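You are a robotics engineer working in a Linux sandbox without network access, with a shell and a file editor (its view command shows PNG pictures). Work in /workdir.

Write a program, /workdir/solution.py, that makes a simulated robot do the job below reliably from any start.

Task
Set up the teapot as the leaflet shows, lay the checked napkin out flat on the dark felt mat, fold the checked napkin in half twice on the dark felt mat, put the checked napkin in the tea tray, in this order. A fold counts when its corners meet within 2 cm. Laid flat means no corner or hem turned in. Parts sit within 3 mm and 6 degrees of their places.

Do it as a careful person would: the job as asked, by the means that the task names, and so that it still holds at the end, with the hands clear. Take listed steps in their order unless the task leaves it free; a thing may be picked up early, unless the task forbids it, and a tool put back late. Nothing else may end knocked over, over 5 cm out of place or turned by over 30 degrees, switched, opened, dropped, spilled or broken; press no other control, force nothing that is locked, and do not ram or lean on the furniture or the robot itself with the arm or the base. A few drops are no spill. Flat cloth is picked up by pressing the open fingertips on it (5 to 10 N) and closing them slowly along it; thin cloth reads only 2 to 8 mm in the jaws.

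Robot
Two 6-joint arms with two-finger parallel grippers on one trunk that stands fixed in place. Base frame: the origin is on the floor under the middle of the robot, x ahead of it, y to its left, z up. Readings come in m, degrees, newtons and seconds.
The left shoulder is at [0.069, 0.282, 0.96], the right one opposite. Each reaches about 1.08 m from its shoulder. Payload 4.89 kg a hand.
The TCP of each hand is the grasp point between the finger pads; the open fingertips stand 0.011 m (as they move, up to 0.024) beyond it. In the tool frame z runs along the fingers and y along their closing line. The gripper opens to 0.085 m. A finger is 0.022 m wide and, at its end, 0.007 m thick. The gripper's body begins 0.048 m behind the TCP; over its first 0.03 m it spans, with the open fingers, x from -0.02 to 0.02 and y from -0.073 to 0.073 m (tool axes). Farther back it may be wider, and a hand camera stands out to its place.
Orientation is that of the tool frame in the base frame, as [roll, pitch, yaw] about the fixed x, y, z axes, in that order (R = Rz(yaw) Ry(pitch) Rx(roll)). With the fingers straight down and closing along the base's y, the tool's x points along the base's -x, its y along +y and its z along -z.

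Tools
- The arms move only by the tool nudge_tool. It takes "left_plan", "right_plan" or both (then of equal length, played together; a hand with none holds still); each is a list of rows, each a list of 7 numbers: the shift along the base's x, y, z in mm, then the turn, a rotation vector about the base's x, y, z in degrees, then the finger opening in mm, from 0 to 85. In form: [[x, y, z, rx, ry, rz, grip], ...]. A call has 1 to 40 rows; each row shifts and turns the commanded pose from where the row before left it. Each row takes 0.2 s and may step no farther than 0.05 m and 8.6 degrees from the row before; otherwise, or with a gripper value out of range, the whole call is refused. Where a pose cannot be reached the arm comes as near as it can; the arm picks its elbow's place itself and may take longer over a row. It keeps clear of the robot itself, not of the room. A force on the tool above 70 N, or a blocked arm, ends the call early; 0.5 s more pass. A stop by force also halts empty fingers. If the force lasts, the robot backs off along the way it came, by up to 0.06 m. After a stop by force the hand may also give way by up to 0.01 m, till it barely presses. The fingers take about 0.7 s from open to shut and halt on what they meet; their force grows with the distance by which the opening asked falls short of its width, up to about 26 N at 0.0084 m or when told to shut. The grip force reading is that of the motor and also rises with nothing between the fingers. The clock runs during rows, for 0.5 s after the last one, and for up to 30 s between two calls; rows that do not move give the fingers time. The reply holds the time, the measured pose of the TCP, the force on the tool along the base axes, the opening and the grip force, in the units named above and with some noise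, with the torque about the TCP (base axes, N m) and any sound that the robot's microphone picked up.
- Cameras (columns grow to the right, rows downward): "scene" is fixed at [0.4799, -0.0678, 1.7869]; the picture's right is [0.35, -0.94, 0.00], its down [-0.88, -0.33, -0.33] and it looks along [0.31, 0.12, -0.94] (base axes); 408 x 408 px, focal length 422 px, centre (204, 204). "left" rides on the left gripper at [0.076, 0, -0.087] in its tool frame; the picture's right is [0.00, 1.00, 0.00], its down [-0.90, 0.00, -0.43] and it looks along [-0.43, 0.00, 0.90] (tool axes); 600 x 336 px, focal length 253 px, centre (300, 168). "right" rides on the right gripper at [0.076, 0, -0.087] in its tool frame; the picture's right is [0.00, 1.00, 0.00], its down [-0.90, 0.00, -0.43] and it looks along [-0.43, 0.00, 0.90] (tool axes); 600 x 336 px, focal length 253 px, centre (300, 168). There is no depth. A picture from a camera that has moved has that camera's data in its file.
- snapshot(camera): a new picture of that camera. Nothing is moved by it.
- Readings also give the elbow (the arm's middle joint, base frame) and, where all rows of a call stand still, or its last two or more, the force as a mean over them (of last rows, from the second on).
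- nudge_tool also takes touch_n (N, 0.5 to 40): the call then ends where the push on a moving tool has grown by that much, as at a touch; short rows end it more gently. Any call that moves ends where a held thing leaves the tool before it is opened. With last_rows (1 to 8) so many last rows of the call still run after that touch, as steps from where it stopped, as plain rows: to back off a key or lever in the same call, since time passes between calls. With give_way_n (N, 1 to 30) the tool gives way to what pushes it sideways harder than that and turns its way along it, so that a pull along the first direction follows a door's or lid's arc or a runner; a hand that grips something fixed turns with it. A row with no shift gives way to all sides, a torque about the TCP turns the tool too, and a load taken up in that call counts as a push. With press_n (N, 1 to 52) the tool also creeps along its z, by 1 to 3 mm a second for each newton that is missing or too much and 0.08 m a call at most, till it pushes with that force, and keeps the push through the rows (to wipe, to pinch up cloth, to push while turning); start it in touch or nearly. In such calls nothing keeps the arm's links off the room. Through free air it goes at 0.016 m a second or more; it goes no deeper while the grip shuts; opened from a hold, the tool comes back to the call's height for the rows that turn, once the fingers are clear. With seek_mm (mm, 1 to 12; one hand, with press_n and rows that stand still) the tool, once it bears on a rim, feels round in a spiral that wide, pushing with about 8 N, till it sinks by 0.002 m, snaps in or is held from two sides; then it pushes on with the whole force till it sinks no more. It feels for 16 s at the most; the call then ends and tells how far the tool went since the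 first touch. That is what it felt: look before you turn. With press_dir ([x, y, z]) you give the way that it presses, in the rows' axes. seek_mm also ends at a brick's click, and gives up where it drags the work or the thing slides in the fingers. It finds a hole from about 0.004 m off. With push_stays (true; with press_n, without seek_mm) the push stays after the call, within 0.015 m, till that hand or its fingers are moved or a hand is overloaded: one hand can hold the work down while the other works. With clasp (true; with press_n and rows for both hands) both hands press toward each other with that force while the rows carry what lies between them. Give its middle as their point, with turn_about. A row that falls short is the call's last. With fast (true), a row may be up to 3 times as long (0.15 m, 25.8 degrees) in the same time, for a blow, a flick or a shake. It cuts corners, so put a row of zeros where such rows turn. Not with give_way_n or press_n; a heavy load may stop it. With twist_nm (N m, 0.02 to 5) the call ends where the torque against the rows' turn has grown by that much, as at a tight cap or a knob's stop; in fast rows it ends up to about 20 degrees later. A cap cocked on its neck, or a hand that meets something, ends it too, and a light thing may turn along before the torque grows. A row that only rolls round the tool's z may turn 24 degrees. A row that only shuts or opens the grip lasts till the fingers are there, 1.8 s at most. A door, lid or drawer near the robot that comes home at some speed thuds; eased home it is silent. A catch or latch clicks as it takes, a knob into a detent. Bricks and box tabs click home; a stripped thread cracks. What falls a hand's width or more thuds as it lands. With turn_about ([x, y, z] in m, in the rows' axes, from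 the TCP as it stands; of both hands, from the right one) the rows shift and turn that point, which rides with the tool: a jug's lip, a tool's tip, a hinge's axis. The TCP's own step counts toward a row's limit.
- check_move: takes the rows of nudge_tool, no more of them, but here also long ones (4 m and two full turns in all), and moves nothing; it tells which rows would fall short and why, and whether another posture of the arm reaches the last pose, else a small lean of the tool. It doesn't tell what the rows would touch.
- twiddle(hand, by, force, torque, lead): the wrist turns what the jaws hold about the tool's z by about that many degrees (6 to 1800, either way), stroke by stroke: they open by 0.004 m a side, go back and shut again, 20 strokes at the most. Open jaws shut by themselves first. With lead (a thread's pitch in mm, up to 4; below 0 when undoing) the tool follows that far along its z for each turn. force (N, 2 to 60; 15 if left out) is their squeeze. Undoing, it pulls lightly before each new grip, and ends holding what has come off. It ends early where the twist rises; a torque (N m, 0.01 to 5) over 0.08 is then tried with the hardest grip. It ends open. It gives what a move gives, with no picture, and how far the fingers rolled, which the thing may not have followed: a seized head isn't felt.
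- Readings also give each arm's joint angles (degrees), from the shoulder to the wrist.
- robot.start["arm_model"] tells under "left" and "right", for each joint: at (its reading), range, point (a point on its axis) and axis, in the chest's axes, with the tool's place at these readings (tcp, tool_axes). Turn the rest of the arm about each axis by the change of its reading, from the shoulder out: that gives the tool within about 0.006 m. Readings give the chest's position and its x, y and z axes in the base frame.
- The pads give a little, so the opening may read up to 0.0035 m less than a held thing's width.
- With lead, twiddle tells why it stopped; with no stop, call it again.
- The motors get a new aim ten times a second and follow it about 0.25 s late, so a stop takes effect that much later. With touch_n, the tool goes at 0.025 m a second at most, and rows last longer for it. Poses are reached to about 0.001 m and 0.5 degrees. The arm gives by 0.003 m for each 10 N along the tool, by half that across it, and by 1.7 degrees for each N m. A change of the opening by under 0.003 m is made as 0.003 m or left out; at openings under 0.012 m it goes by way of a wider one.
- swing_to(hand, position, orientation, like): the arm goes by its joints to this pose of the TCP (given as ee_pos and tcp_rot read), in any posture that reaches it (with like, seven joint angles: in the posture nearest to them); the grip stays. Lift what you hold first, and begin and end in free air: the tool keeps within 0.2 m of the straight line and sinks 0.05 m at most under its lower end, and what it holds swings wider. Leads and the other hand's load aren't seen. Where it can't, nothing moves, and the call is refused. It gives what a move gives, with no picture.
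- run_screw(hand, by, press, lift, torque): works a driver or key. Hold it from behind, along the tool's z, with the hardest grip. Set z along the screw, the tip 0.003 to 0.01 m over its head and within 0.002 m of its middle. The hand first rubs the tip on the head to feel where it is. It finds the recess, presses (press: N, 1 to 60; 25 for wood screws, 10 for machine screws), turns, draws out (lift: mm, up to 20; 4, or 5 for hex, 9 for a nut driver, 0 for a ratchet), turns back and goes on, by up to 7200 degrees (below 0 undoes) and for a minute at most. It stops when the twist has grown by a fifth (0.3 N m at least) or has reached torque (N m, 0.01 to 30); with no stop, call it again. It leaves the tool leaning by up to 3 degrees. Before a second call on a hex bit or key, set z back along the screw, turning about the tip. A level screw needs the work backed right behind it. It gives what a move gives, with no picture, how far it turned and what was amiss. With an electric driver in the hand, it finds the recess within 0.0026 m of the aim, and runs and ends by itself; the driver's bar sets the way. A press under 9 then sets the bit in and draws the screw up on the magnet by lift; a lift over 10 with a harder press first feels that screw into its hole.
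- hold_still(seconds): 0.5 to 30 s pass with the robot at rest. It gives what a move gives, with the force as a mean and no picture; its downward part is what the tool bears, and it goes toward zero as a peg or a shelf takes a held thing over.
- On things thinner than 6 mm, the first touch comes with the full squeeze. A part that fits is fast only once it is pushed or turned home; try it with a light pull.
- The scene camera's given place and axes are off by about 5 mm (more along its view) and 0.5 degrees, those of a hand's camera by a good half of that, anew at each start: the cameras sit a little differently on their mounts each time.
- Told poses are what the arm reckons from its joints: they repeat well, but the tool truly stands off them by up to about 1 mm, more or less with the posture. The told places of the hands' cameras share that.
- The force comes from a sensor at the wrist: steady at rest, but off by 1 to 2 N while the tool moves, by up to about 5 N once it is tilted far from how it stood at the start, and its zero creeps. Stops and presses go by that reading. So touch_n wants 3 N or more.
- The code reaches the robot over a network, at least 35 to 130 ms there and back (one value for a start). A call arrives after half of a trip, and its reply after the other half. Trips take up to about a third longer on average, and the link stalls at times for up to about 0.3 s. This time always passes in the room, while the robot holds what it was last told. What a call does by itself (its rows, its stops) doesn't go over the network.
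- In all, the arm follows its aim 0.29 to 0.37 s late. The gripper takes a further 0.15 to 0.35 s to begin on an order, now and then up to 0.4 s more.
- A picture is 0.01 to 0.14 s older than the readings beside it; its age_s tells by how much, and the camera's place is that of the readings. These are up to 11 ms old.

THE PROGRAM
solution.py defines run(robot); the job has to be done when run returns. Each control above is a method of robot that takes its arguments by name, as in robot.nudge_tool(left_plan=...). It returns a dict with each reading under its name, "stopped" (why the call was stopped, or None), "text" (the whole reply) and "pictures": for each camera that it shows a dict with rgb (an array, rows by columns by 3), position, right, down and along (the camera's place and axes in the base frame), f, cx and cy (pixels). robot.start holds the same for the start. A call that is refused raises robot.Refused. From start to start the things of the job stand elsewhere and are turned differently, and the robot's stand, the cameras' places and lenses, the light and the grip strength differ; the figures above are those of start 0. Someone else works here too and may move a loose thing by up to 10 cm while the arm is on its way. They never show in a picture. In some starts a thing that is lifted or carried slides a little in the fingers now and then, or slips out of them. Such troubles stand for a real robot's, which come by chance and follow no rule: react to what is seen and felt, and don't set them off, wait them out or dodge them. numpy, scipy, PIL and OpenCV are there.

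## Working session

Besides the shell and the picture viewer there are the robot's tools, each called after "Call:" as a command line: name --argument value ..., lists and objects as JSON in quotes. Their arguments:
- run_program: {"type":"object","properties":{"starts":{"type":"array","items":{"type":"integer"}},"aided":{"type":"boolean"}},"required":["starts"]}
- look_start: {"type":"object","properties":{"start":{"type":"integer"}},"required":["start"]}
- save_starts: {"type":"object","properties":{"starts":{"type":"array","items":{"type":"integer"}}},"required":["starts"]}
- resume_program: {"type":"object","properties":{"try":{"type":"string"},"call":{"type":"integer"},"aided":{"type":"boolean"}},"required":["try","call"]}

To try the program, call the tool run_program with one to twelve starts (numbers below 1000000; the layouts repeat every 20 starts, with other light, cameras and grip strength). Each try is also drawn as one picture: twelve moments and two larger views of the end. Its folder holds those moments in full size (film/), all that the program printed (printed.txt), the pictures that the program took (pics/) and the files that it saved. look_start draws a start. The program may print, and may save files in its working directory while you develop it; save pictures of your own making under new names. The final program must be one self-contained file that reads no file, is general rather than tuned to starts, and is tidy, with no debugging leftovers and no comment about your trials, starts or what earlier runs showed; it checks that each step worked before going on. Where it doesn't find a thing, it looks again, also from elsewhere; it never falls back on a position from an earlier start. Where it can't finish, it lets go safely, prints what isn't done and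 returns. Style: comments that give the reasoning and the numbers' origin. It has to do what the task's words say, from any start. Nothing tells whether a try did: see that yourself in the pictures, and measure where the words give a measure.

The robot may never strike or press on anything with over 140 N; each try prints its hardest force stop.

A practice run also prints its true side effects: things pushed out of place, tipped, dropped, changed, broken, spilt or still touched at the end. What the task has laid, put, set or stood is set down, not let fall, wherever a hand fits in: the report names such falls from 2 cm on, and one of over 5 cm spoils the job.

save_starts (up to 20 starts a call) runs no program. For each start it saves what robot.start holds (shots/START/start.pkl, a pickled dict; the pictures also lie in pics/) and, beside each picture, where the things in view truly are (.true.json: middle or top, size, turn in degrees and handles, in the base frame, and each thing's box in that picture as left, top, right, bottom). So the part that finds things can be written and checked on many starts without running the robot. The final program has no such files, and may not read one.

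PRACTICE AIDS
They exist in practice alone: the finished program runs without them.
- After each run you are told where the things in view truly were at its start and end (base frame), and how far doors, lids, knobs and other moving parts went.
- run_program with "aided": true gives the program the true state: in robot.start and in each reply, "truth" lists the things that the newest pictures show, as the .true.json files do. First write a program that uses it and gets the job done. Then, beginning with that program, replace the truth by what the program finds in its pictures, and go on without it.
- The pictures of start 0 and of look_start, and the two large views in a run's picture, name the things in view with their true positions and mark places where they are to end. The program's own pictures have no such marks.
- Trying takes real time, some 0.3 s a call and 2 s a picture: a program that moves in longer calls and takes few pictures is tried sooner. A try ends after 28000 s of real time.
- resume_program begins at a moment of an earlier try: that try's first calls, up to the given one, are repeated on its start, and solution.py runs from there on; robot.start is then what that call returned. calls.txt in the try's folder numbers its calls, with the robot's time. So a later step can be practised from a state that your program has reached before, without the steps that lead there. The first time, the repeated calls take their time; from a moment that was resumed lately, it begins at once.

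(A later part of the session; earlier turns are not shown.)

```bash
cd /workdir/dev; cat p1_core.py; cat p5_sheet.py
```

```text
import itertools

import cv2
import numpy as np
from scipy import ndimage
from scipy.interpolate import CubicSpline
from scipy.spatial.transform import Rotation

MM = 0.001
UP = np.array([0.0, 0.0, 1.0])
ROW_S = 0.2                  # duration of one row of nudge_tool
OPEN = 85.0                  # widest opening, mm
TABLE = 0.74                 # a standard table's height; a first guess that the hands' cameras refine


class Stuck(Exception):
    """A step that could not be done; the message says which."""


# ---------------------------------------------------------------- geometry

def unit(v):
    v = np.asarray(v, float)
    return v / (np.linalg.norm(v, axis=-1, keepdims=True) + 1e-12)


def wrap(degrees, period=360.0):
    return (degrees + period / 2) % period - period / 2


def ramp(value, none, full):
    return np.clip((value - none) / (full - none), 0, 1)


def heading(v):
    return np.degrees(np.arctan2(v[1], v[0]))


def toward(degrees):
    return np.array([np.cos(np.radians(degrees)), np.sin(np.radians(degrees)), 0.0])


def at(xy, z):
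    return np.array([xy[0], xy[1], z], float)


def apart(a, b):
    """Distance as seen from above."""
    return float(np.hypot(a[0] - b[0], a[1] - b[1]))


def turned(degrees):
    return Rotation.from_rotvec(np.asarray(degrees, float), degrees=True).as_matrix()


def turn_of(R):
    return Rotation.from_matrix(R).as_rotvec(degrees=True)


class Pose:
    """A rigid frame: origin p and axes R (columns)."""

    def __init__(self, p, R=None):
        self.p = np.array(p, float)
        self.R = np.eye(3) if R is None else R

    def __matmul__(self, other):
        return Pose(self.out(other.p), self.R @ other.R)

    def inverse(self):
        return Pose(-self.p @ self.R, self.R.T)

    def out(self, points):
        return np.asarray(points) @ self.R.T + self.p

    def into(self, points):
        return (np.asarray(points) - self.p) @ self.R

    def moved(self, shift):
        return Pose(self.p + shift, self.R)

    def raised(self, height):
        return self.moved(height * UP)

    @property
    def yaw(self):
        return heading(self.R[:, 0])

    @property
    def tilt(self):
        return np.degrees(np.arccos(np.clip(self.R[2, 2], -1, 1)))


def shifts_within(*limits, step=1.0):
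    """A grid of shifts up to these limits along x, y and z (mm), the smallest first."""
    grid = np.array(list(itertools.product(*(np.arange(-limit, limit + step / 2, step) for limit in limits))))
    return grid[np.argsort(np.linalg.norm(grid, axis=1))] * MM


def upright(p, yaw=0.0):
    return Pose(p, turned(yaw * UP))


FINGERS_DOWN = np.diag([-1.0, 1.0, -1.0])


def tool(p, yaw=0.0, lean=0.0, side=0.0):
    """Tool pose whose camera faces `yaw` and whose fingertips swing `lean` degrees that way.

    Leaning keeps the pads upright; `side` swings the fingertips to the left of `yaw`.
    """
    return Pose(p, turned(yaw * UP) @ turned([0, -lean, 0]) @ turned([side, 0, 0]) @ FINGERS_DOWN)


def yaw_and_swing(pose):
    """Splits a tool's orientation into a roll about the vertical and a swing away from it."""
    x, y, z, w = Rotation.from_matrix(pose.R @ FINGERS_DOWN).as_quat()
    yaw = wrap(2 * np.degrees(np.arctan2(z, w)))
    return yaw, turn_of(pose.R @ FINGERS_DOWN @ turned(-yaw * UP))


def between(a, b, shares):
    """Tool poses from a to b. The roll never passes 180 degrees, where the wrist has its stop."""
    (yaw_a, swing_a), (yaw_b, swing_b) = yaw_and_swing(a), yaw_and_swing(b)
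    return [Pose(a.p + s * (b.p - a.p), turned(swing_a + s * (swing_b - swing_a))
                 @ turned((yaw_a + s * (yaw_b - yaw_a)) * UP) @ FINGERS_DOWN) for s in shares]


def swept_angle(a, b):
    (yaw_a, swing_a), (yaw_b, swing_b) = yaw_and_swing(a), yaw_and_swing(b)
    return np.hypot(yaw_b - yaw_a, np.linalg.norm(swing_b - swing_a))


def tip_reach(opening):
    """How far the fingertips stand beyond the TCP: they ride on 57 mm parallel links,
    which gives the stated 11 mm when open and 24 mm when nearly shut."""
    sideways = 37.6 - (OPEN - opening) / 2
    return min(np.sqrt(57.15 ** 2 - sideways ** 2) - 32.5, 24.0) * MM


def tips_at(point, opening, yaw=0.0, lean=0.0, side=0.0):
    """Tool pose that has the middle between the fingertips at `point`."""
    pose = tool(point, yaw, lean, side)
    return pose.moved(-tip_reach(opening) * pose.R[:, 2])


# The gripper as boxes in the tool frame: (half x, inner y, outer y, from, to), in mm, with y
# counted from the pad's face and the last two from the fingertip back. Measured in the hand
# camera's pictures: pad, its backing, inner link, outer link.
FINGER_BOXES = np.array([(11, 0, 7, 0, 38), (8, 0, 13, 8, 40), (20, -4, 16, 36, 70), (18, 0, 33, 42, 75)]) * MM
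BODY_BOXES = np.array([((-20, -40, -80), (20, 40, -48)),        # knuckles, as stated
                       ((-42, -45, -200), (42, 45, -78)),       # housing and wrist
                       ((55, -24, -125), (105, 24, -72))]) * MM  # camera, with a margin


def gripper_boxes(opening):
    half, tip = opening * MM / 2, tip_reach(opening)
    boxes = []
    for x, inner, outer, start, end in FINGER_BOXES:
        boxes.append([(-x, half + inner, tip - end), (x, half + outer, tip - start)])
        boxes.append([(-x, -half - outer, tip - end), (x, -half - inner, tip - start)])
    return np.concatenate([boxes, BODY_BOXES])


def gripper_points(opening):
    """Points all over the gripper, for clearance checks."""
    grid = np.array(list(itertools.product((0, 0.5, 1), repeat=3)))
    return np.concatenate([low + grid * (high - low) for low, high in gripper_boxes(opening)])


# ---------------------------------------------------------------- pictures

# The hand camera in the tool frame; columns: right, down, along.
CAMERA = Pose([0.07645, 0.0, -0.087], np.array([[0, 1, 0], [-0.90259, 0, -0.4305], [-0.4305, 0, 0.90259]]).T)


def told_pose(picture):
    u, _, vt = np.linalg.svd(np.array([picture["right"], picture["down"], picture["along"]], float).T)
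    return Pose(picture["position"], u @ vt)


class View:
    """A picture with the pose of its camera and, for a hand's camera, of the gripper in it."""

    def __init__(self, picture, camera, gripper=None, opening=OPEN, cast=(0.0, 0.0)):
        self.rgb, self.cast = np.asarray(picture["rgb"]), cast
        self.smooth = cv2.GaussianBlur(self.rgb.astype(np.float32), (0, 0), 0.7)
        self.camera, self.gripper, self.opening = camera, gripper, opening
        self.f = picture["f"]
        self.centre = np.array([picture["cx"], picture["cy"]]) - 0.5
        self.size = np.array(self.rgb.shape[1::-1])
        self.cache = {}

    def pixel(self, points):
        q = self.camera.into(points)
        return q[..., :2] / np.maximum(q[..., 2:], 1e-3) * self.f + self.centre

    def ray(self, pixels):
        flat = (np.asarray(pixels, float) - self.centre) / self.f
        return unit(np.concatenate([flat, np.ones_like(flat[..., :1])], -1) @ self.camera.R.T)

    def on_level(self, pixels, z):
        ray = self.ray(pixels)
        return self.camera.p + ray * (z - self.camera.p[2]) / np.minimum(ray[..., 2:], -1e-3)

    def sample(self, image, pixels):
        """Values of `image` between its pixels; `pixels` has the shape (m, n, 2)."""
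        pixels = np.clip(pixels, -9, 9999).astype(np.float32)
        return np.concatenate([cv2.remap(image, part[..., 0], part[..., 1], cv2.INTER_LINEAR,
                                         borderMode=cv2.BORDER_REPLICATE)
                               for part in np.split(pixels, range(30000, len(pixels), 30000))])

    def tint(self):
        """Per pixel log(red / green) and log(blue / green), less the camera's colour cast."""
        log = np.log(self.smooth + 4)
        return log[..., 0] - log[..., 1] - self.cast[0], log[..., 2] - log[..., 1] - self.cast[1]

    def hidden(self):
        """The pixels that the hand's own fingers cover, and the picture's border."""
        if "hidden" not in self.cache:
            mask = np.pad(np.zeros(self.size[::-1] - 2, np.uint8), 1, constant_values=1)
            if self.gripper is not None:
                for box in gripper_boxes(self.opening)[:-2]:
                    corners = self.pixel(self.gripper.out(list(itertools.product(*box.T))))
                    cv2.fillConvexPoly(mask, cv2.convexHull(corners.round().astype(np.int32)), 1)
            self.cache["hidden"] = mask > 0
        return self.cache["hidden"]

    def colour(self, name):
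        """0 to 1 per pixel: how well it fits the named colour; 0.5 where the fingers are.

        Tints against the felt's grey: glaze (-0.36, 0.18), amber glass (0.3, -0.45),
        tray (0.21, -0.35), table (-0.15, -0.2), wax (0.05, -0.1).
        """
        if name not in self.cache:
            red, blue = self.tint()
            light = self.smooth.mean(2)
            if name == "blue":
                fit = ramp(blue - red, 0.12, 0.25)
            elif name == "warm":
                fit = ramp(red - blue, 0.25, 0.4)
            elif name == "green":
                fit = ramp(np.minimum(-red, -blue), 0.04, 0.1)
            elif name == "grey":
                fit = ramp(np.hypot(red, blue), 0.22, 0.13)
            elif name == "felt":  # lenient, as it is asked before the cast is known
                fit = ramp(light, 120, 95) * ramp(blue - red, 0.52, 0.4) * ramp(blue, -0.12, -0.07)
            elif name == "white":
                fit = ramp(self.smooth.min(2), 135, 175) * ramp(np.hypot(red, blue), 0.32, 0.22)
            else:  # "line": lighter than both its sides and under 12 mm wide
                width = int(self.f * 6 * MM / (self.camera.p[2] - TABLE)) * 2 + 3
                ground = cv2.morphologyEx(light, cv2.MORPH_OPEN, np.ones((width, width)))
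                fit = ramp(light / (ground + 1), 1.08, 1.3) * ramp(np.abs(red - blue), 0.25, 0.15)
            self.cache[name] = np.where(self.hidden(), 0.5, fit).astype(np.float32)
        return self.cache[name]

    def shows(self, points):
        """Which points lie in the picture and not behind the hand's own fingers."""
        pixels = self.pixel(points)
        shown = np.all((pixels > 2) & (pixels < self.size - 3), axis=-1)
        if self.gripper is not None:
            eye = self.gripper.into(self.camera.p)
            way = self.gripper.into(points) - eye + 1e-9
            for low, high in gripper_boxes(self.opening)[:-2]:
                a, b = (low - 0.7 * MM - eye) / way, (high + 0.7 * MM - eye) / way
                enters, leaves = np.minimum(a, b).max(-1), np.maximum(a, b).min(-1)
                shown &= (enters > leaves) | (enters > 1)
        return shown

    def normals(self, points, tangents):
        pixels = self.pixel(points)
        along = unit(self.pixel(points + 0.1 * MM * tangents) - pixels)
        return pixels, np.stack([-along[..., 1], along[..., 0]], -1)

    def edges_near(self, points, tangents, reach):
        """For each model edge point the colour edge nearest across it, within `reach` pixels."""
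        pixels, normals = self.normals(points, tangents)
        along = normals[:, ::-1] * [1, -1]
        steps = np.arange(-reach - 1, reach + 1.01, 0.5)
        line = pixels[:, None] + steps[:, None] * normals[:, None]
        colours = sum(self.sample(self.smooth, line + s * along[:, None]) for s in (-1.5, 0, 1.5)) / 3
        slope = np.linalg.norm(colours[:, 2:] - colours[:, :-2], axis=2)
        inner, steps = slope[:, 1:-1], steps[2:-2]
        peaks = inner * (inner >= slope[:, 2:]) * (inner >= slope[:, :-2])
        # The root keeps a strong edge nearby from drowning a weaker one in the right place.
        best = (np.sqrt(peaks) * np.exp(-0.5 * (steps / reach) ** 2)).argmax(1)
        rows = np.arange(len(best))
        a, b, c = (slope[rows, best + k] for k in range(3))
        offset = steps[best] + np.clip(0.25 * (a - c) / np.minimum(a - 2 * b + c, -1e-6), -0.5, 0.5)
        return pixels + offset[:, None] * normals, normals, peaks[rows, best] > 5.0  # grain stays under 5

    def edge_strength(self, pixels, normals, blur):
        """0 to 1: how clearly an edge runs across `normals` at `pixels`, give or take `blur` pixels."""
        if blur not in self.cache:
            gx, gy = (cv2.Sobel(self.smooth, cv2.CV_32F, *d, scale=1 / 8) for d in ((1, 0), (0, 1)))
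            tensor = np.dstack([(gx * gx).sum(2), 2 * (gx * gy).sum(2), (gy * gy).sum(2)])
            tensor /= tensor[..., :1] + tensor[..., 2:] + 10.0 ** 2  # 10 levels a pixel count half
            self.cache[blur] = cv2.GaussianBlur(tensor, (0, 0), blur)
        tensor = self.sample(self.cache[blur], pixels)
        nx, ny = normals[..., 0], normals[..., 1]
        lead = (tensor[..., 0] - tensor[..., 2]) * (nx * nx - ny * ny) + 2 * tensor[..., 1] * nx * ny
        return np.maximum(lead, 0)


def segments(ends, count):
    """Points and tangents spread over straight edges given by their ends."""
    a, b = ends[:, None, 0], ends[:, None, 1]
    points = a + (np.arange(count)[:, None] + 0.5) / count * (b - a)
    return points.reshape(-1, 3), np.repeat(unit(b - a)[:, 0], count, axis=0)


def fit_pose(view, outline, pose, spread, reaches):
    """Moves a model until its edges lie on the picture's.

    outline(pose) gives the visible edge points and tangents in the model's frame. `spread`
    says how far the pose may be off (3 shifts in mm, 3 turns in degrees; 0 pins it).
    Returns the pose and the share of the edge that was found within a pixel.
    """
    spread = np.asarray(spread, float) * [MM, MM, MM, 1, 1, 1]
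    free = np.flatnonzero(spread)

    def posed(x):
        change = np.zeros(6)
        change[free] = x * spread[free]
        return Pose(pose.p + change[:3], turned(change[3:]) @ pose.R)

    x, share = np.zeros(len(free)), 0.0
    for reach in reaches:
        now = posed(x)
        points, tangents = outline(now)
        if len(points) < 12:
            return now, 0.0
        edges, normals, found = view.edges_near(now.out(points), tangents @ now.R.T, reach)

        def gaps(x):
            return ((view.pixel(posed(x).out(points)) - edges) * normals).sum(1)

        gap = gaps(x)
        slope = np.stack([(gaps(x + 0.01 * e) - gap) / 0.01 for e in np.eye(len(x))], 1)
        step = np.zeros(len(x))
        for _ in range(6):
            # Neighbouring points err alike, so each counts as if it were 1.5 pixels off.
            weight = found / (1 + ((gap + slope @ step) / (reach / 3)) ** 2) / 1.5 ** 2
            step = -np.linalg.solve(slope.T @ (slope * weight[:, None]) + np.eye(len(x)), slope.T @ (weight * gap) + x)
        x = x + step
        share = np.mean(found & (np.abs(gap + slope @ step) < 1.0))
    return posed(x), share


# Edges of the open right-hand finger in the tool frame (mm), measured with a camera that
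# had been calibrated from many viewpoints. The other finger is their mirror image.
FINGER_EDGES = np.array([
    [(11.5, 48.9, -25), (11.5, 48.9, 3)], [(11.3, 44.0, -25), (11.3, 44.0, 3)],
    [(-10.8, 42.65, -25), (-10.8, 42.65, 5)], [(5, 42.2, 9.5), (-6, 42.2, 9.5)],
    [(11, 48.2, -26.7), (11, 44.6, -26.7)], [(11.2, 48.0, 7.2), (11.2, 44.0, 7.2)],
    [(17.5, 66.7, -54), (17.5, 67.9, -44.6)], [(6.4, 66.1, -32.4), (6.4, 61, -30.6)],
    [(7.9, 55.4, -22), (7.9, 55.4, -12)]]) * MM


def camera_on_tool(pictures):
    """Where a hand's camera truly sits, from the open fingers in its pictures.

    The told mount is some 3 mm off, and the parts fit with 1 mm to spare. The mean of
    several pictures keeps the fingers sharp and washes the background out.
    """
    mean = dict(pictures[0], rgb=np.mean([p["rgb"] for p in pictures], axis=0))
    view = View(mean, Pose(np.zeros(3)))
    points, tangents = segments(np.concatenate([FINGER_EDGES, FINGER_EDGES * [1, -1, 1]]), 10)
    told = CAMERA.inverse()
    shifts = shifts_within(8, 8, 13.6, step=0.8)
    pixels, normals = view.normals(told.out(points) + shifts[:, None], tangents @ told.R.T)
    rough = told.moved(shifts[view.edge_strength(pixels, normals, 1.0).mean(1).argmax()])
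    pose, share = fit_pose(view, lambda _: (points, tangents), rough, (3, 3, 3, 0.4, 0.4, 0.4), (2.5, 2, 1.5, 1.5))
    return pose.inverse(), share


# ---------------------------------------------------------------- the arms

class Hand:
    """One arm: its readings, what it can reach, its moves and its camera."""

    def __init__(self, rig, name):
        self.rig, self.name = rig, name
        self.side = 1 if name == "left" else -1
        self.grip = OPEN
        self.mount, self.cast = CAMERA, (0.0, 0.0)
        start = rig.reading
        # The camera's told place and the tool's differ by a steady fraction of a millimetre.
        # Everything is measured through the camera, so its version is the one to go by.
        self.bias = (told_pose(start["pictures"][name]) @ CAMERA.inverse()).p - start[name + "_ee_pos"]
        model = start["arm_model"][name]
        point, axis = np.array(model["point"]), np.array(model["axis"])

        def span(a, b):
            return np.linalg.norm(np.cross(point[b] - point[a], axis[1]))

        self.base = point[0] + start["chest position"]
        self.upper, self.fore, self.wrist = span(1, 3), span(3, 4), abs((point[6] - point[5]) @ axis[5])
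        self.inset = abs((point[5] - point[0]) @ axis[1])
        self.length = abs((model["tcp"] - point[5]) @ axis[6])

    @property
    def pose(self):
        reading = self.rig.reading
        return Pose(reading[self.name + "_ee_pos"] + self.bias,
                    Rotation.from_euler("xyz", reading[self.name + "_tcp_rot"], degrees=True).as_matrix())

    @property
    def opening(self):
        return self.rig.reading[self.name + "_grip_width"] / MM

    @property
    def force(self):
        return np.array(self.rig.reading[self.name + "_contact_force"])

    def slack(self, pose):
        """By how much the arm could stretch further at this pose; below 0 it is out of reach."""
        fingers = pose.R[:, 2]
        wrist = pose.p - self.length * fingers - self.base
        azimuth = heading(wrist) + self.side * np.degrees(np.arcsin(self.inset / max(apart(wrist, (0, 0)), 0.2)))
        across = toward(azimuth + 90)
        stretch = np.linalg.norm(wrist - (wrist @ across) * across - self.wrist * unit(np.cross(fingers, across)))
        if abs(yaw_and_swing(pose)[0] - azimuth) > 160:  # the last joint stops at 175 degrees
            return -1.0
        return self.upper + self.fore - stretch

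    def reaches(self, *poses, spare=4 * MM):
        return all(self.slack(pose) > spare for pose in poses)

    def go(self, *poses, **how):
        return self.rig.go({self: poses}, **how)

    def settle(self, pose, within=0.3 * MM):
        """A move ends up to 1 mm off; short moves after it take that out."""
        for _ in range(3):
            if np.linalg.norm(self.pose.p - pose.p) < within and swept_angle(self.pose, pose) < 0.3:
                break
            self.go(pose, speed=0.02, rest=1)

        self.rig.set_grips({self: opening})

    def picture(self):
        return self.rig.robot.snapshot(camera=self.name)["pictures"][self.name]

    def view(self, picture=None):
        picture = picture or self.picture()
        gripper = told_pose(picture) @ CAMERA.inverse()
        return View(picture, gripper @ self.mount, gripper, self.opening, self.cast)


def reachable(hand, poses):
    """The first of the poses that the hand reaches with 15 mm to spare, else the nearest."""
    return max(poses, key=lambda pose: min(hand.slack(pose), 15 * MM))


class Rig:
    """The robot: turns lists of tool poses into rows and keeps the newest readings."""

    def __init__(self, robot):
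        self.robot, self.reading, self.cast = robot, robot.start, (0.0, 0.0)
        self.left, self.right = self.hands = Hand(self, "left"), Hand(self, "right")

    def nudge(self, plans, **options):
        """Plays rows, 40 to a call. Returns why the robot stopped early, or None."""
        for first in range(0, len(next(iter(plans.values()))), 40):
            rows = {hand.name + "_plan": np.asarray(plan, float)[first:first + 40].tolist()
                    for hand, plan in plans.items()}
            self.reading = self.robot.nudge_tool(**rows, **options)
            if self.reading["stopped"]:
                return self.reading["stopped"]
        return None

    def go(self, paths, speed=0.2, spin=35.0, rest=0, **options):
        """Takes each hand through its poses, all in step. speed: m/s, spin: degrees/s."""
        paths = {hand: [hand.pose, *poses] for hand, poses in paths.items()}
        seconds = np.max([[max(np.linalg.norm(b.p - a.p) / speed, swept_angle(a, b) / spin)
                           for a, b in zip(poses, poses[1:])] for poses in paths.values()], axis=0)
        clock = np.r_[0, np.cumsum(seconds + 1e-6)]
        ticks = np.interp(np.linspace(0, clock[-1], int(np.ceil(clock[-1] / ROW_S)) + 1), clock, range(len(clock)))
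        plans = {}
        for hand, poses in paths.items():
            legs = np.minimum(ticks.astype(int), len(poses) - 2)
            stops = [between(poses[leg], poses[leg + 1], [tick - leg])[0] for leg, tick in zip(legs, ticks)]
            plans[hand] = [[*(b.p - a.p) / MM, *turn_of(b.R @ a.R.T), hand.grip] for a, b in zip(stops, stops[1:])]
            plans[hand] += [[0] * 6 + [hand.grip]] * rest
        return self.nudge(plans, **options)

    def set_grips(self, openings):
        for hand, opening in openings.items():
            hand.grip = float(np.clip(opening, 0, OPEN))
        return self.nudge({hand: [[0] * 6 + [hand.grip]] * 2 for hand in openings})

    def scene(self):
        picture = self.robot.snapshot(camera="scene")["pictures"]["scene"]
        return View(picture, told_pose(picture), cast=self.cast)


# ---------------------------------------------------------------- seeing the napkin
# Measured on the napkin lying flat: a 278 mm square with seven stripes each way, 12 mm wide.
# The outer stripes run 14 mm from two neighbouring hems and 25 mm from the other two.

NAPKIN = 278 * MM
MARGINS = (14.3, 25.5)


class Corner:
    """A point of the outline; `inward` halves its angle. `score` (up to 1) tells how well the
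    stripes there fit a true corner."""

    def __init__(self, p, inward, score=0.0):
        self.p, self.inward, self.score = p, inward, score

    @property
    def true(self):
        return self.score > 0.75


def corner_patterns(steps):
    """How red a corner is along its two hems, for each pair of margins and small errors in them."""
    def stripes(margin):
        return ramp(np.abs(wrap(steps - margin, NAPKIN / MM / 7)), 8, 4)

    patterns = []
    for a, b, off_a, off_b in itertools.product(MARGINS, MARGINS, (-2.5, 0, 2.5), (-2.5, 0, 2.5)):
        pattern = np.add.outer(stripes(a + off_a), stripes(b + off_b)).ravel()
        patterns.append(unit(pattern - pattern.mean()))
    return np.array(patterns)


class Sheet:
    """The napkin in one picture, redrawn in 1 mm cells as seen from straight above."""

    STEPS = np.arange(3, 37, 1.5)
    PATTERNS = corner_patterns(STEPS)

    def __init__(self, view, low, high, z):
        self.view, self.low, self.z = view, np.array(low[:2]), z
        x, y = np.meshgrid(np.arange(low[0], high[0], MM), np.arange(low[1], high[1], MM), indexing="ij")
        self.grid = np.dstack([x, y])
        pixels = view.pixel(np.dstack([x, y, np.full(x.shape, z)]))
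        # Tints (red, blue) against the felt: cream (0.06, -0.13), stripe (0.22, -0.14), table
        # (-0.14, -0.18), tray (0.21, -0.35). Glare washes them out, but only the cloth glares in red.
        red, blue = view.tint()
        fit = np.maximum(ramp(red - blue, 0.07, 0.19) * ramp(blue, -0.29, -0.21),
                         ramp(view.smooth[..., 0], 215, 235) * ramp(blue, -0.2, -0.12) * ramp(red, -0.08, -0.03))
        blind = cv2.dilate(view.hidden().astype(np.uint8), np.ones((5, 5)))
        self.blind = view.sample(blind, pixels) > 0
        self.red = np.clip(view.sample(red.astype(np.float32), pixels), 0.06, 0.4)
        cloth = (view.sample(fit.astype(np.float32), pixels) > 0.5) & ~self.blind
        cloth = ndimage.binary_fill_holes(ndimage.binary_closing(ndimage.binary_opening(cloth), iterations=2))
        labels, count = ndimage.label(cloth)
        # Only the napkin has both cream and deep red in it.
        cream, crossings = (np.bincount(labels[part], minlength=count + 2)[1:] for part in (self.red < 0.12, self.red > 0.3))
        likeness = np.minimum(cream / 10, crossings)
        self.found = likeness.max() > 60
        self.mask = labels == likeness.argmax() + 1
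        if self.found:
            line = max(cv2.findContours(self.mask.astype(np.uint8), cv2.RETR_EXTERNAL, cv2.CHAIN_APPROX_NONE)[0], key=len)
            run = np.r_[0, np.cumsum(np.linalg.norm(np.diff(line[:, 0], axis=0), axis=1))]
            cells = line[np.searchsorted(run, np.arange(run[-1])), 0, ::-1]  # one for each millimetre
            self.outline = self.sharpened(ndimage.gaussian_filter1d(self.points(cells), 1.0, axis=0, mode="wrap"))
            self.middle = self.points(np.argwhere(self.mask)).mean(0)
            self.share = cv2.contourArea(self.outline[:, :2].astype(np.float32)) / NAPKIN ** 2
            unseen = ndimage.binary_dilation(np.pad(self.blind[1:-1, 1:-1], 1, constant_values=True), iterations=3)
            self.cut = unseen[tuple(cells.T)]

    def points(self, cells):
        return np.c_[self.low + cells * MM, np.full(len(cells), self.z)]

    def sharpened(self, line):
        """Blur spreads the bright cloth's tint by a pixel or two; its edge is where the colour changes fastest."""
        outward = unit(np.cross(np.roll(line, -4, 0) - np.roll(line, 4, 0), UP))
        outward *= np.sign(((line - line.mean(0)) * outward).sum())
        steps = np.arange(-6, 3.1, 0.5) * MM
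        colours = self.view.sample(self.view.smooth, self.view.pixel(line[:, None] + steps[:, None] * outward[:, None]))
        slope = ndimage.uniform_filter1d(np.linalg.norm(colours[:, 4:] - colours[:, :-4], axis=2), 7, axis=0, mode="wrap")
        return line + ndimage.uniform_filter1d(steps[2:-2][slope.argmax(1)], 7, mode="wrap")[:, None] * outward

    def values(self, image, points):
        return ndimage.map_coordinates(image.astype(np.float32), ((points[..., :2] - self.low) / MM).T, order=1).T

    def hems_meet(self, index, start, end):
        """Where the outline would come to a point if it ran on as it does from `start` to `end` mm
        before and after this index, and the two hems' directions from there."""
        sides = [self.outline.take(index + way * np.arange(start, end), axis=0, mode="wrap") for way in (-1, 1)]
        hems = [unit(side[-4:].mean(0) - side[:4].mean(0)) for side in sides]
        back_to_tip = np.linalg.lstsq(np.c_[hems[0], -hems[1]], sides[1].mean(0) - sides[0].mean(0), rcond=None)[0]
        return sides[0].mean(0) + back_to_tip[0] * hems[0], hems

    def bluntness(self, corner):
        """How much of the tip is missing at this corner of an open napkin."""
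        tip, _ = self.hems_meet(np.linalg.norm(self.outline - corner.p, axis=1).argmin(), 35, 90)
        return max(((tip - self.outline) @ unit(tip - self.middle)).min(), 0)

    def corner(self, index):
        """The outline at this index, taken for a corner."""
        point = self.outline[index]
        near = np.argwhere(self.mask & (np.linalg.norm(self.grid - point[:2], axis=2) < 35 * MM))
        best = Corner(point, unit(self.points(near).mean(0) - point))
        for length in (16, 28):  # a hem may soon vanish under another layer
            tip, hems = self.hems_meet(index, 4, length)
            if abs(hems[0] @ hems[1]) > 0.45:
                continue
            patch = tip + MM * (self.STEPS[:, None, None] * hems[0] + self.STEPS[None, :, None] * hems[1])
            red = (self.values(self.red, patch) * self.values(self.mask, patch)).ravel()
            score = (self.PATTERNS @ unit(red - red.mean())).max() - 20 * max(apart(tip, point) - 3 * MM, 0)
            if score > max(best.score, 0.5):
                best = Corner(tip, unit(hems[0] + hems[1]), score)
        return best

    def corners(self):
        """The outline's sharp outward bends, the likeliest true corner first."""
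        back, ahead = (unit(np.roll(self.outline, way, 0) - self.outline) for way in (18, -18))
        sharp = (back * ahead).sum(1)
        peaks = (sharp == ndimage.maximum_filter1d(sharp, 21, mode="wrap")) & (sharp > -0.7)
        peaks &= self.values(self.mask, self.outline + 4 * MM * unit(back + ahead)) > 0.5
        peaks &= ~ndimage.maximum_filter1d(self.cut, 25, mode="wrap")
        return sorted(map(self.corner, np.flatnonzero(peaks)), key=lambda corner: -corner.score)

    def extreme(self, measure):
        """The corner at which `measure`, one value for each point of the outline, is greatest."""
        blunt = self.corner(int(measure.argmax()))
        return max([blunt, *(corner for corner in self.corners() if apart(corner.p, blunt.p) < 15 * MM)],
                   key=lambda corner: corner.score)

    def square(self):
        """The four corners of a napkin that lies more or less open: near left, near right, far left, far right."""
        yaw = wrap(self.box()[0].yaw, 90)
        return [self.extreme(self.outline @ toward(yaw + turn)) for turn in (135, -135, 45, -45)]

    def box(self):
        """The tightest rectangle round the outline: its frame, with x along the shorter side,
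        and its half sides."""
        middle, sides, angle = cv2.minAreaRect((self.outline[:, :2] / MM).astype(np.float32))
        return upright(at(np.array(middle) * MM, self.z), angle + 90 * (sides[0] > sides[1])), np.sort(sides) * MM / 2
```

```bash
cd /workdir/dev; sed -n 255,300p p6_napkin.py; echo ------; cat p3_table.py; echo -----; cat dbg.py e8.py cy.py e9.py mk.sh brief.py f2.py
```

```text
            self.lay()
            sheet = self.look(self.mat.p)
        swept = 0
        # Each stroke has to open it further, else it only presses creases into what is folded.
        for way, least in zip((-1, 1) * 3, (0.55, 0.7, 0.88, 0.93, 0.94, 0.95)):
            if not sheet.found or sheet.share < least:
                break
            # A tip that stands up hardly shows from above, so all four are brushed at least once.
            while sheet.share > 0.945 and swept < 2 and (not swept or max(map(sheet.bluntness, sheet.square())) > 7 * MM):
                corners = sheet.square()
                for pair in corners[:2], corners[2:]:
                    self.sweep(dict(zip(self.hands, pair)))
                sheet, swept = self.look(sheet.middle), swept + 1
            if self.is_open(sheet) and max(map(sheet.bluntness, sheet.square())) < 12 * MM:
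                return sheet
            sheet = self.look(self.smooth(sheet, way))
        self.stubborn = True
        raise Setback("it does not come out flat")

    def smooth(self, sheet, way):
        """Draws the near (-1) or the far (1) corners out to where those of a flat napkin would be.
        What trails comes out smooth; a hem that is turned under unrolls by half of the way drawn."""
        corners = sheet.square()
        near, far = corners[:2], corners[2:]
        led = far if way > 0 else near
        across = sum(left.p - right.p for left, right in (near, far))
        along = sum(b.p - a.p for a, b in zip(near, far))
        yaw = np.clip((heading(along) + heading(across) - 90) / 2, -4, 4)
        extent = np.ptp(sheet.outline @ toward(yaw))
        lack = max(NAPKIN - min(extent, *(apart(a.p, b.p) for a, b in zip(near, far))), 0)
        hem = np.mean([corner.p for corner in led], axis=0)
        middle = hem + way * (2 * lack + 0.012 - NAPKIN / 2) * toward(yaw) - self.mat.p
        frame = upright(at(self.mat.p + np.clip(middle, (-0.026, -0.018, 0), (0.022, 0.018, 0)), sheet.z), yaw)
        lines = {}
        for hand, corner in zip(self.hands, led):
            # A tip that is turned in would keep a crease where it is pressed.
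            deeper = 0 if corner.true else 0.018 * unit(sheet.middle - corner.p)
            start = corner.p + 0.024 * unit(corner.inward + unit(sheet.middle - corner.p))
            goal = frame.out((way * (NAPKIN / 2 - 0.017), hand.side * (NAPKIN / 2 - 0.016), 0))
            lines[hand] = start + deeper, goal + deeper
        note("smooth", way, yaw, lack, frame.p, [b - a for a, b in lines.values()])
        self.stroke(lines)
        return frame.p

    def gets_at(self, hand, corner):
        return self.pinch_pose(hand, corner.p + 0.034 * corner.inward, heading(corner.inward), 42) is not None
------


# ---------------------------------------------------------------- what stands where

PARTS = (GLASS, TEALIGHT, CROSS, POT, INFUSER, LID)  # in the leaflet's order


def note(*words):
    print(*words)


class Table:
    """Knows where things stand, finds them again, and moves the hands safely among them."""

    def __init__(self, rig):
        self.rig = rig
        self.place = {}                      # thing -> its pose when last seen
        self.level = {}                      # hand -> height of the felt as that arm reckons it
        self.scene_shift = np.zeros(3)       # what the scene camera's findings are off by
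        self.front = 0.0                     # x of the table's near edge

    # -- surveying

    def parked(self, hand):
        """Beside and in front of the table, out of the scene camera's sight lines."""
        return tool((hand.base[0] + 0.36, hand.base[1] + hand.side * 0.03, hand.base[2] + 0.05))

    def park(self, *hands):
        for hand in hands or self.rig.hands:
            if np.linalg.norm(hand.pose.p - self.parked(hand).p) > 0.02:
                self.travel(hand, self.parked(hand))

    def scene(self):
        view = self.rig.scene()
        view.camera = view.camera.moved(self.scene_shift)
        return view

    def survey(self):
        """Calibrates the cameras and finds mat, tray, warmer and the loose parts."""
        rig = self.rig
        rig.go({hand: [self.parked(hand)] for hand in rig.hands})
        view = self.scene()
        found = MAT.candidates(view, (0.5, -0.6), (1.1, 0.6), TABLE + MAT_THICK * MM, 1)
        if not found or found[0][1] < 0.3:
            raise Stuck("the felt mat is not to be seen")
        rough = MAT.fit(view, found[0][0], (10, 10, 0, 0, 0, 5))[0]
        rig.cast = colour_cast(view, rough)
        for hand in rig.hands:
            self.place[MAT] = self.calibrate(hand, rough)
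        self.scene_shift = at(self.place[MAT].p - rough.p, 0)
        self.front = self.place[MAT].p[0] - (MAT_HALF + 35) * MM
        view = self.scene()
        middle = self.place[MAT].p
        found = TRAY.candidates(view, middle - (0.3, 0.7, 0), middle + (0.3, 0.7, 0), TABLE, 1)
        if not found or found[0][1] < 0.3:
            raise Stuck("the tea tray is not to be seen")
        self.place[TRAY] = TRAY.fit(view, found[0][0], (10, 10, 0, 0, 0, 5))[0]
        for thing in (WARMER, *PARTS):
            self.spot(thing, view)

    def calibrate(self, hand, mat):
        """Looks at the mat from two sides: the fingers tell the camera's mount, the mat's
        edges (a 36 cm square) its place and height, the felt the colour cast."""
        pictures = [self.rig.robot.start["pictures"][hand.name]]
        for yaw, back, lean in ((-20, 0.12, 0), (-50, 0.17, 15)):
            hand.go(tool(mat.p - back * toward(hand.side * yaw) + 0.24 * UP, hand.side * yaw, lean), rest=1)
            pictures.append(hand.picture())
        hand.go(self.parked(hand))
        mount, share = camera_on_tool(pictures)
        if share > 0.5:
            hand.mount = mount
        views = [hand.view(picture) for picture in pictures[1:]]
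        # The scene camera may be 2 cm off, and the tray's edge runs that near the mat's.
        fits = [max((MAT.fit(view, mat.moved(shift), (15, 15, 5, 0, 0, 3), reaches=(12, 8, 4, 2, 1.5, 1.5))
                     for shift in shifts_within(18, 18, 0, step=18)), key=lambda fit: fit[1])[0] for view in views]
        mat = upright(np.mean([fit.p for fit in fits], axis=0), fits[0].yaw)
        hand.cast = colour_cast(views[0], mat)
        self.level[hand] = mat.p[2]
        note("cal", hand.name, share, mount.p - CAMERA.p, [f.p for f in fits], hand.cast)
        return mat

    def ground(self, xy, hand=None):
        """Height of what lies under xy: felt, tray or bare table."""
        felt = self.level[hand or self.rig.right]
        if np.all(np.abs(self.place[TRAY].into(at(xy, 0))[:2]) < TRAY_INSIDE * MM):
            return felt + (TRAY_FLOOR - MAT_THICK) * MM
        if np.all(np.abs(self.place[MAT].into(at(xy, 0))[:2]) < MAT_HALF * MM):
            return felt
        return felt - MAT_THICK * MM

    def spot(self, thing, view):
        """Looks for a thing in a scene picture, first where it last was. Tells whether it was found."""
        middle, last = self.place[MAT].p, self.place.get(thing)
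        # Wood is as warm as amber glass, and the leaflet's drawings are as blue as the warmer.
        least = 0.7 if thing is GLASS else 0.45
        if last:
            for pose, score in thing.candidates(view, last.p - 0.008, last.p + 0.008, middle[2], 1):
                if score > least and abs(wrap(pose.yaw - last.yaw, 90 if thing is CROSS else 180)) * thing.turns < 10:
                    return True
        for pose, score in thing.candidates(view, middle - (0.25, 0.65, 0), middle + (0.25, 0.6, 0), middle[2], 8):
            if score > least and (thing is not WARMER or self.ground(pose.p) > self.ground(middle)):
                self.place[thing] = upright(at(pose.p, self.ground(pose.p)), pose.yaw)
                return True
        return False

    def others(self, thing):
        return [(other, pose) for other, pose in self.place.items() if other is not thing and other.solid.any()]

    def measure(self, thing, view, near, radius, z=None):
        """The thing's exact pose in a hand's picture, searched within `radius` of `near`, or None."""
        best, best_share = None, 0.55
        for rough, score in thing.candidates(view, near - radius, near + radius, near[2] if z is None else z, 3):
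            if score < 0.2 or best_share > 0.75:
                break
            for flip in (0, 180) if thing is POT else (0,):  # from afar, spout and handle look alike
                pose, share = thing.fit(view, upright(rough.p, rough.yaw + flip), (5, 5, 2, 3, 3, 5 * thing.turns),
                                        self.others(thing), reaches=(6, 4, 2.5, 1.5, 1.5))
                if share > best_share:
                    best, best_share = pose, share
        note("measure", thing.name, None if best is None else (best.p, best.yaw, best.tilt), best_share)
        return best

    def refit(self, thing, view, poses):
        """The exact pose of a thing that stands about as one of the poses does, or None."""
        pose, share = thing.seek(view, poses, (2, 2, 2, 3, 3, 3 * thing.turns), self.others(thing))
        note("refit", thing.name, (pose.p - poses[0].p) / MM, turn_of(pose.R @ poses[0].R.T), share)
        return pose if share > 0.45 else None

    def search(self, thing):
        """Looks the table over with the hands' cameras for a part that the scene camera does not show."""
        middle = self.place[MAT].p
        for hand, aside in ((self.rig.right, 0.0), (self.rig.right, -0.28), (self.rig.left, 0.12), (self.rig.left, 0.35)):
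            for ahead in (-0.1, 0.08):
                spot = middle + (ahead, aside, 0)
                self.travel(hand, tool(spot + (-0.05, 0, 0.17), 0, 5))
                view = hand.view()
                pose = self.measure(thing, view, spot, 0.2, self.ground(spot, hand))
                if pose:
                    self.place[thing] = pose
                    return
            self.park(hand)
        raise Stuck(f"the {thing.name} is not to be found")

    # -- keeping clear

    def posts(self, skip=()):
        return np.concatenate([thing.posts_at(pose) for thing, pose in self.place.items() if thing not in skip])

    def clearance(self, points, posts):
        """Least distance from the points to the posts, or to the leaflet that leans back
        from about 8 cm behind the mat."""
        middle = self.place[MAT].p
        leaflet = middle[0] + (MAT_HALF + 70) * MM + 0.4 * (points[:, 2] - middle[2]) - points[:, 0]
        low, high = points.min(0) - 0.1, points.max(0) + 0.1
        posts = posts[np.all((posts[:, :2] > low[:2]) & (posts[:, :2] < high[:2]), axis=1)]
        gaps = np.maximum(np.linalg.norm(points[:, None, :2] - posts[:, :2], axis=2) - posts[:, 2],
                          points[:, None, 2] - posts[:, 3])
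        return min(gaps.min(initial=0.1), leaflet.min())

    def route(self, start, via, goal, points, posts, margin):
        """Poses from start by way of `via` to goal, each raised as far as the posts ask, and those raises."""
        run = np.cumsum([0, apart(start.p, via), apart(via, goal.p) + 1e-6])
        shares = np.linspace(0, 1, int(max(run[2] / 0.015, swept_angle(start, goal) / 6, abs(start.p[2] - goal.p[2]) / 0.02)) + 2)
        poses = between(start, goal, shares)
        raises = []
        for pose, share in zip(poses, shares):
            pose.p[:2] = [np.interp(share * run[2], run, corners) for corners in zip(start.p[:2], via, goal.p[:2])]
            spots = pose.out(points)
            near = posts[np.linalg.norm(posts[:, :2] - pose.p[:2], axis=1) < 0.2 + posts[:, 2]]
            over = np.linalg.norm(spots[:, None, :2] - near[:, :2], axis=2) < near[:, 2] + margin
            raises.append((near[:, 3] + 0.6 * margin - spots[:, 2:])[over].max(initial=0))
        # The arm rounds corners, so it climbs two steps early and not much steeper than 45 degrees.
        steps = np.abs(np.subtract.outer(*[np.arange(len(poses))] * 2))
        raises = (np.array(raises) - 0.02 * np.maximum(steps - 1, 0)).max(1)
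        return [pose.raised(height) for pose, height in zip(poses, raises)], raises

    def travel(self, hand, goal, load=None, skip=(), land=True):
        """Goes to `goal` over or round what stands about; without `land` it stays above what is there.

        A load (points in the tool frame) goes by the lowest way, so that it does not fall far
        if it slips, and slowly over things: stretching out at 0.1 m/s, the arm sags by up to 1 cm.
        Returns why the move stopped early, or None.
        """
        start, posts, points = hand.pose, self.posts(skip), gripper_points(hand.opening)
        vias, margin, speed = [start.p[:2]], 25 * MM, 0.22
        if load is not None:
            points, margin, speed = np.concatenate([points, load]), 22 * MM, 0.08
            middle, way = (start.p + goal.p) / 2, goal.p - start.p
            vias += [(middle + along * way + aside * unit(np.cross(UP, way)))[:2]
                     for along in (-0.5, -0.25, 0, 0.25, 0.5) for aside in (-0.18, -0.12, -0.06, 0.06, 0.12, 0.18)]

        def cost(route):
            poses, raises = route
            lengths = np.linalg.norm(np.diff([pose.p for pose in poses], axis=0), axis=1)
            beyond = min(pose.p[0] for pose in poses) < min(start.p[0], goal.p[0], self.front + 0.04) - 0.01
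            return lengths @ (1 + (raises[1:] / 0.025) ** 2) + 10 * beyond + 10 * (not hand.reaches(*poses, spare=0))

        poses, raises = min((self.route(start, via, goal, points, posts, margin) for via in vias), key=cost)
        legs = [[poses[0]]] * bool(raises[0] > 3 * MM) + [poses[1:]] + [[goal]] * bool(land and raises[-1] > 0)
        for leg in legs:
            stopped = hand.go(*leg, speed=0.05 if load is not None and raises.any() else speed)
            if stopped:
                return stopped
        return None
-----


np.set_printoptions(suppress=True, precision=4, linewidth=200)
def truth_of(reply):
    out = {}
    for t in reply.get("truth") or []:
        out.setdefault(t["name"] + ("_top" if "top" in t else ""), t)
    return out
def shot(rig, cam, name):
    r = rig.robot.snapshot(camera=cam)
    cv2.imwrite(f"{name}.png", r["pictures"][cam]["rgb"][:, :, ::-1])
    import pickle
    r["last"] = {k: v for k, v in rig.reading.items() if k != "pictures"}
    pickle.dump(r, open(f"{name}.pkl", "wb"))
    return r
def state(hand, label=""):
    r = hand.rig.reading
    n = hand.name
    print(label, n, "p", hand.pose.p, "F", r[n + "_contact_force"], "T", r[n + "_ft_torque"], "w %.1f" % hand.opening, "gf", r[n + "_gripper_force"], r.get("stopped"), "t", r["time_s"])
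def note(*words):
    def f(w):
        if isinstance(w, (float, np.floating)): return round(float(w), 3)
        if isinstance(w, tuple): return " ".join(str(f(x)) for x in w)
        return w
    print(*[f(w) for w in words])
def save_state(table, name="state.pkl"):
    import pickle
    rig = table.rig
    pickle.dump(dict(start=rig.robot.start if not hasattr(rig, "start0") else rig.start0, cast=rig.cast,
                     hands={h.name: (h.mount.p, h.mount.R, h.cast, table.level[h], h.grip) for h in rig.hands},
                     place={t.name: (p.p, p.R) for t, p in table.place.items()}, shift=table.scene_shift, front=table.front), open(name, "wb"))
def load_state(robot, path):
    import pickle
    d = pickle.load(open(path, "rb"))
    class Stub: start = d["start"]
    rig = Rig(Stub); rig.robot = robot; rig.start0 = d["start"]; rig.cast = d["cast"]
    rig.reading = robot.hold_still(seconds=0.5)
    table = Table(rig)
    for h in rig.hands:
        p, R, h.cast, table.level[h], h.grip = d["hands"][h.name]; h.mount = Pose(p, R)
    things = {t.name: t for t in (MAT, TRAY, WARMER, *PARTS)}
    table.place.update({things[n]: Pose(*v) for n, v in d["place"].items()})
    table.scene_shift, table.front = d["shift"], d["front"]
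    return table
def nap(rig, label, cam="scene"):
    r = shot(rig, cam, label)
    t = truth_of(r).get("checked napkin")
    print(label, None if t is None else {k: v for k, v in t.items() if k not in ("name", "box", "corners")})
    return t
_seen = [0]
_RIG = []
_snap0 = Hand.picture
def _picture(self):
    r = self.rig.robot.snapshot(camera=self.name); _RIG[:] = [r, self.rig]
    return r["pictures"][self.name]
Hand.picture = _picture
def seen(label, sh):
    import pickle
    _seen[0] += 1; name = "%02d%s" % (_seen[0], label)
    r, rig = _RIG
    t = truth_of(r).get("checked napkin")
    v = sh.view; c = sh.middle if sh.found and label != "close" else at(sh.low + np.array(sh.mask.shape) * MM / 2, sh.z)
    half = 200 if label != "close" else 100; sc = 200 / half
    s = np.arange(-half, half, 1 / sc) * MM
    X, Y = np.meshgrid(-s, -s, indexing="ij")
    im = v.sample(v.rgb, v.pixel(np.dstack([c[0] + X, c[1] + Y, 0 * X + sh.z])))[:, :, ::-1].copy()
    def px(q): return (int((c[1] - q[1] + half * MM) / MM * sc), int((c[0] - q[0] + half * MM) / MM * sc))
    if sh.found:
        for p, cut in zip(sh.outline[::3], sh.cut[::3]): cv2.circle(im, px(p), 0, (0, 0, 255) if cut else (255, 255, 0), -1)
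        for k in sh.corners():
            col = (0, 255, 0) if k.true else (0, 255, 255)
            cv2.line(im, px(k.p), px(k.p - 0.015 * k.inward), col, 2 if k.true else 1)
            if k.score > 0.4: cv2.putText(im, "%d" % (k.score * 100), px(k.p - 0.02 * k.inward + (0, 0.015, 0)), 0, 0.45, col, 1)
    if t and "own_corners" in t:
        K = np.array(t["own_corners"])
        for k, p in enumerate(K):
            q = v.on_level(v.pixel(p), sh.z); cv2.circle(im, px(q), 7, (255, 0, 0), 1); cv2.putText(im, str(k), px(q + (-0.012, -0.008, 0)), 0, 0.4, (255, 0, 0), 1)
        D = np.linalg.norm(K[:, None] - K, axis=2) / MM
        print(name, "t", rig.reading["time_s"], "open", t["lies_open"], "top", t["top_z"], "K", (K * 1000).round().astype(int).tolist(), "near", np.sort(D, 1)[:, 1].max().round(), "all", D.max().round())
    cv2.imwrite(name + ".png", im)
    pickle.dump(dict(rgb=v.rgb, f=v.f, c=v.centre, cam=(v.camera.p, v.camera.R), grip=None if v.gripper is None else (v.gripper.p, v.gripper.R), opening=v.opening, cast=v.cast, low=sh.low, shape=sh.mask.shape, z=sh.z, t=t), open(name + ".pkl", "wb"))

def snap(label, *cams):
    rig = _RIG[1]
    for cam in cams or ("scene",):
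        _seen[0] += 1; name = "%02d%s" % (_seen[0], label)
        r = rig.robot.snapshot(camera=cam)
        im = r["pictures"][cam]["rgb"][:, :, ::-1]
        if cam == "scene": im = cv2.resize(im[90:330, 70:310], (400, 400), interpolation=cv2.INTER_CUBIC)
        else: im = im[::-1, ::-1][:, 100:500]
        cv2.imwrite(name + ".png", im)
        t = truth_of(r).get("checked napkin")
        if t and "own_corners" in t and cam == (cams or ("scene",))[0]:
            print(name, "t", rig.reading["time_s"], "open", t["lies_open"], "K", (np.array(t["own_corners"]) * 1000).round().astype(int).tolist(), "tips", [(tips(h) * 1000).round().astype(int).tolist() for h in rig.hands], "w", [round(h.opening, 1) for h in rig.hands])
import builtins, sys
_log = open("log.txt", "w") if __name__ != "lib" and "lib" not in sys.modules else sys.stdout
def print(*a, **k):
    builtins.print(*a, file=_log, flush=True)
    if a and str(a[0]).startswith(("TEA DONE", "ALL DONE", "STUCK", "starting on", "Traceback")): builtins.print(*a)
class TimeUp(Exception): pass
_nudge = Rig.nudge
LIMIT = 1200
def _limited(self, plans, **o):
    if self.reading["time_s"] > LIMIT: raise TimeUp()
    return _nudge(self, plans, **o)
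Rig.nudge = _limited
def run(robot):
    import traceback
    rig = Rig(robot); table = Table(rig)
    try:
        table.survey()
        TeaSet(table).set_up()
        save_state(table)
        print("TEA DONE", rig.reading["time_s"])
        Napkin(table).finish()
        print("ALL DONE", rig.reading["time_s"])
        table.park()
    except (Stuck, TimeUp) as e:
        print("STUCK", repr(e))
    except Exception:
        print(traceback.format_exc())
def begin(robot, run):
    table = load_state(robot, "/workdir/runs/%s/state.pkl" % run); rig = table.rig
    for h in rig.hands: h.grip = min(85, round(h.opening)) if h.opening > 6 else 0
    _RIG[:] = [None, rig]
    return table, rig, rig.left, rig.right, Napkin(table)
def K(rig):
    return np.array(truth_of(rig.robot.snapshot(camera="scene"))["checked napkin"]["own_corners"])
RUN = "069_start18"
def run(robot):
    import traceback
    table, rig, L, R, n = begin(robot, RUN)
    try:
        middle = n.mat.p + (-0.02, 0.02 - 0.05 * n.mat.p[1], 0)
        n.drape(middle, n.slant)
        sheet = n.folded(middle, NAPKIN, NAPKIN / 2, 0.36)
    except (Stuck, Setback) as e:
        print("STUCK", repr(e))
    except Exception:
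        print(traceback.format_exc())
#!/bin/bash
# mk.sh extra.py ... : solution.py = parts + extras
cd /workdir/dev
cat p[0-9]_*.py "$@" > ../solution.py
python -m py_compile ../solution.py && wc -l ../solution.py
import sys,re,ast,numpy as np,glob
run=sys.argv[1]
for s in sys.argv[2:]:
    out=[];K=None;n=''
    for l in open(f'/workdir/runs/{run}_start{s}/log.txt'):
        l=l.strip()
        m=re.match(r'(\d+)(\w+) t ([\d.]+) .*?K (\[\[.*?\]\])',l)
        if m: n=m[1];K=np.array(ast.literal_eval(m[4]));t=float(m[3]); 
        if m and m[2] in('f2no',): out.append('f2no')
        if l.startswith('flat?'):
            w=l.split(); b=re.findall(r'\[.*?\]',l); out.append(f'[{n}]{w[1]}/{int(float(w[2])*1000)}{"" if w[3]=="True" else "OUT"}b{b[1].replace(" ","")}')
        elif l.startswith('folded?'):
            h=re.findall(r'[\d.]+',l); D=np.linalg.norm(K[:,None]-K,axis=2)
            d=np.sort(D,1)[:,1].max() if D.max()>150 else D.max()
            out.append(f'F[{n}]{float(h[0])*1000:.0f}x{float(h[1])*1000:.0f}=>{d:.0f}(z{K[:,2].max()-744})')
        elif l.startswith('shut'): out.append('s'+'+'.join(x[0]+y for x,y in re.findall(r"'(\w+)', ([\d.]+)",l)))
        elif l.startswith('tip '): out.append('tip'+l.split()[1])
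        elif l.startswith('kite'): out.append('kite'+l.split()[1])
        elif l.startswith(('lost','REACH','STUCK','starting','ALL','TEA')): out.append('<'+l[:60].replace('starting on the napkin again','AGAIN')+'>')
    print(s,':',' '.join(out))
import re,ast,glob,sys,numpy as np,cv2,os
ims=[]
for f in sorted(sum([glob.glob(f'/workdir/runs/{r}_*/log.txt') for r in sys.argv[1:]],[])):
    L=open(f).read().split('\n'); last=None; edge=None;Kf=None;K=None
    for i,l in enumerate(L):
        m=re.match(r'(\d+)(\w+) t ([\d.]+) .*?K (\[\[.*?\]\])( tips (\[\[.*?\]\]))?',l)
        if l.startswith('edge left'): edge=l[10:]
        if l.startswith('shut'): w=re.findall(r"'(\w+)', ([\d.]+), ([\d.]+)",l)
        if not m: continue
        K=np.array(ast.literal_eval(m[4]),float)
        if m[2]=='close': Kc=K
        if m[2]=='look': Kf=K
        if m[2] in('f2','f2no'):
            T=np.array(ast.literal_eval(m[6]),float); a=T[0]-T[1]; a[2]=0; a/=np.linalg.norm(a); b=np.array([-a[1],a[0],0])
            # which are lower: unmoved by the draw-back
            o=np.argsort(Kc@b); out=[]
            for pair in (o[:2],o[2:]):
                mv=(Kc-Kf)[pair]@a; top,low=pair[np.argsort(mv)]
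                out.append((int((Kf[low]-Kf[top])@a),int((Kc[low]-Kc[top])@a),int((K[low]-Kc[low])@b),int((K[top]-Kc[top])@b)))
            res=''
            for l2 in L[i:i+8]:
                if l2.startswith('folded?'): res=l2[8:24]
            name=f.split('/')[-2].replace('_start','/')
            print(name,m[1],m[2],'(prot0,prot,dlow,dtop)',out,'edge',edge[:22],w[::-1][0][1:],res)
            im=cv2.imread(os.path.dirname(f)+f'/{m[1]}{m[2]}.png')[40:220]; cv2.putText(im,name+' '+m[1]+' w'+w[::-1][0][1]+' '+res[1:6],(5,172),0,0.6,(0,255,255),1); ims.append(im)
c=5; M=np.zeros((180*((len(ims)+c-1)//c),400*c,3),np.uint8)
for k,im in enumerate(ims): M[k//c*180:k//c*180+180,k%c*400:k%c*400+400]=im
cv2.imwrite('/workdir/v/a.png',M)
```

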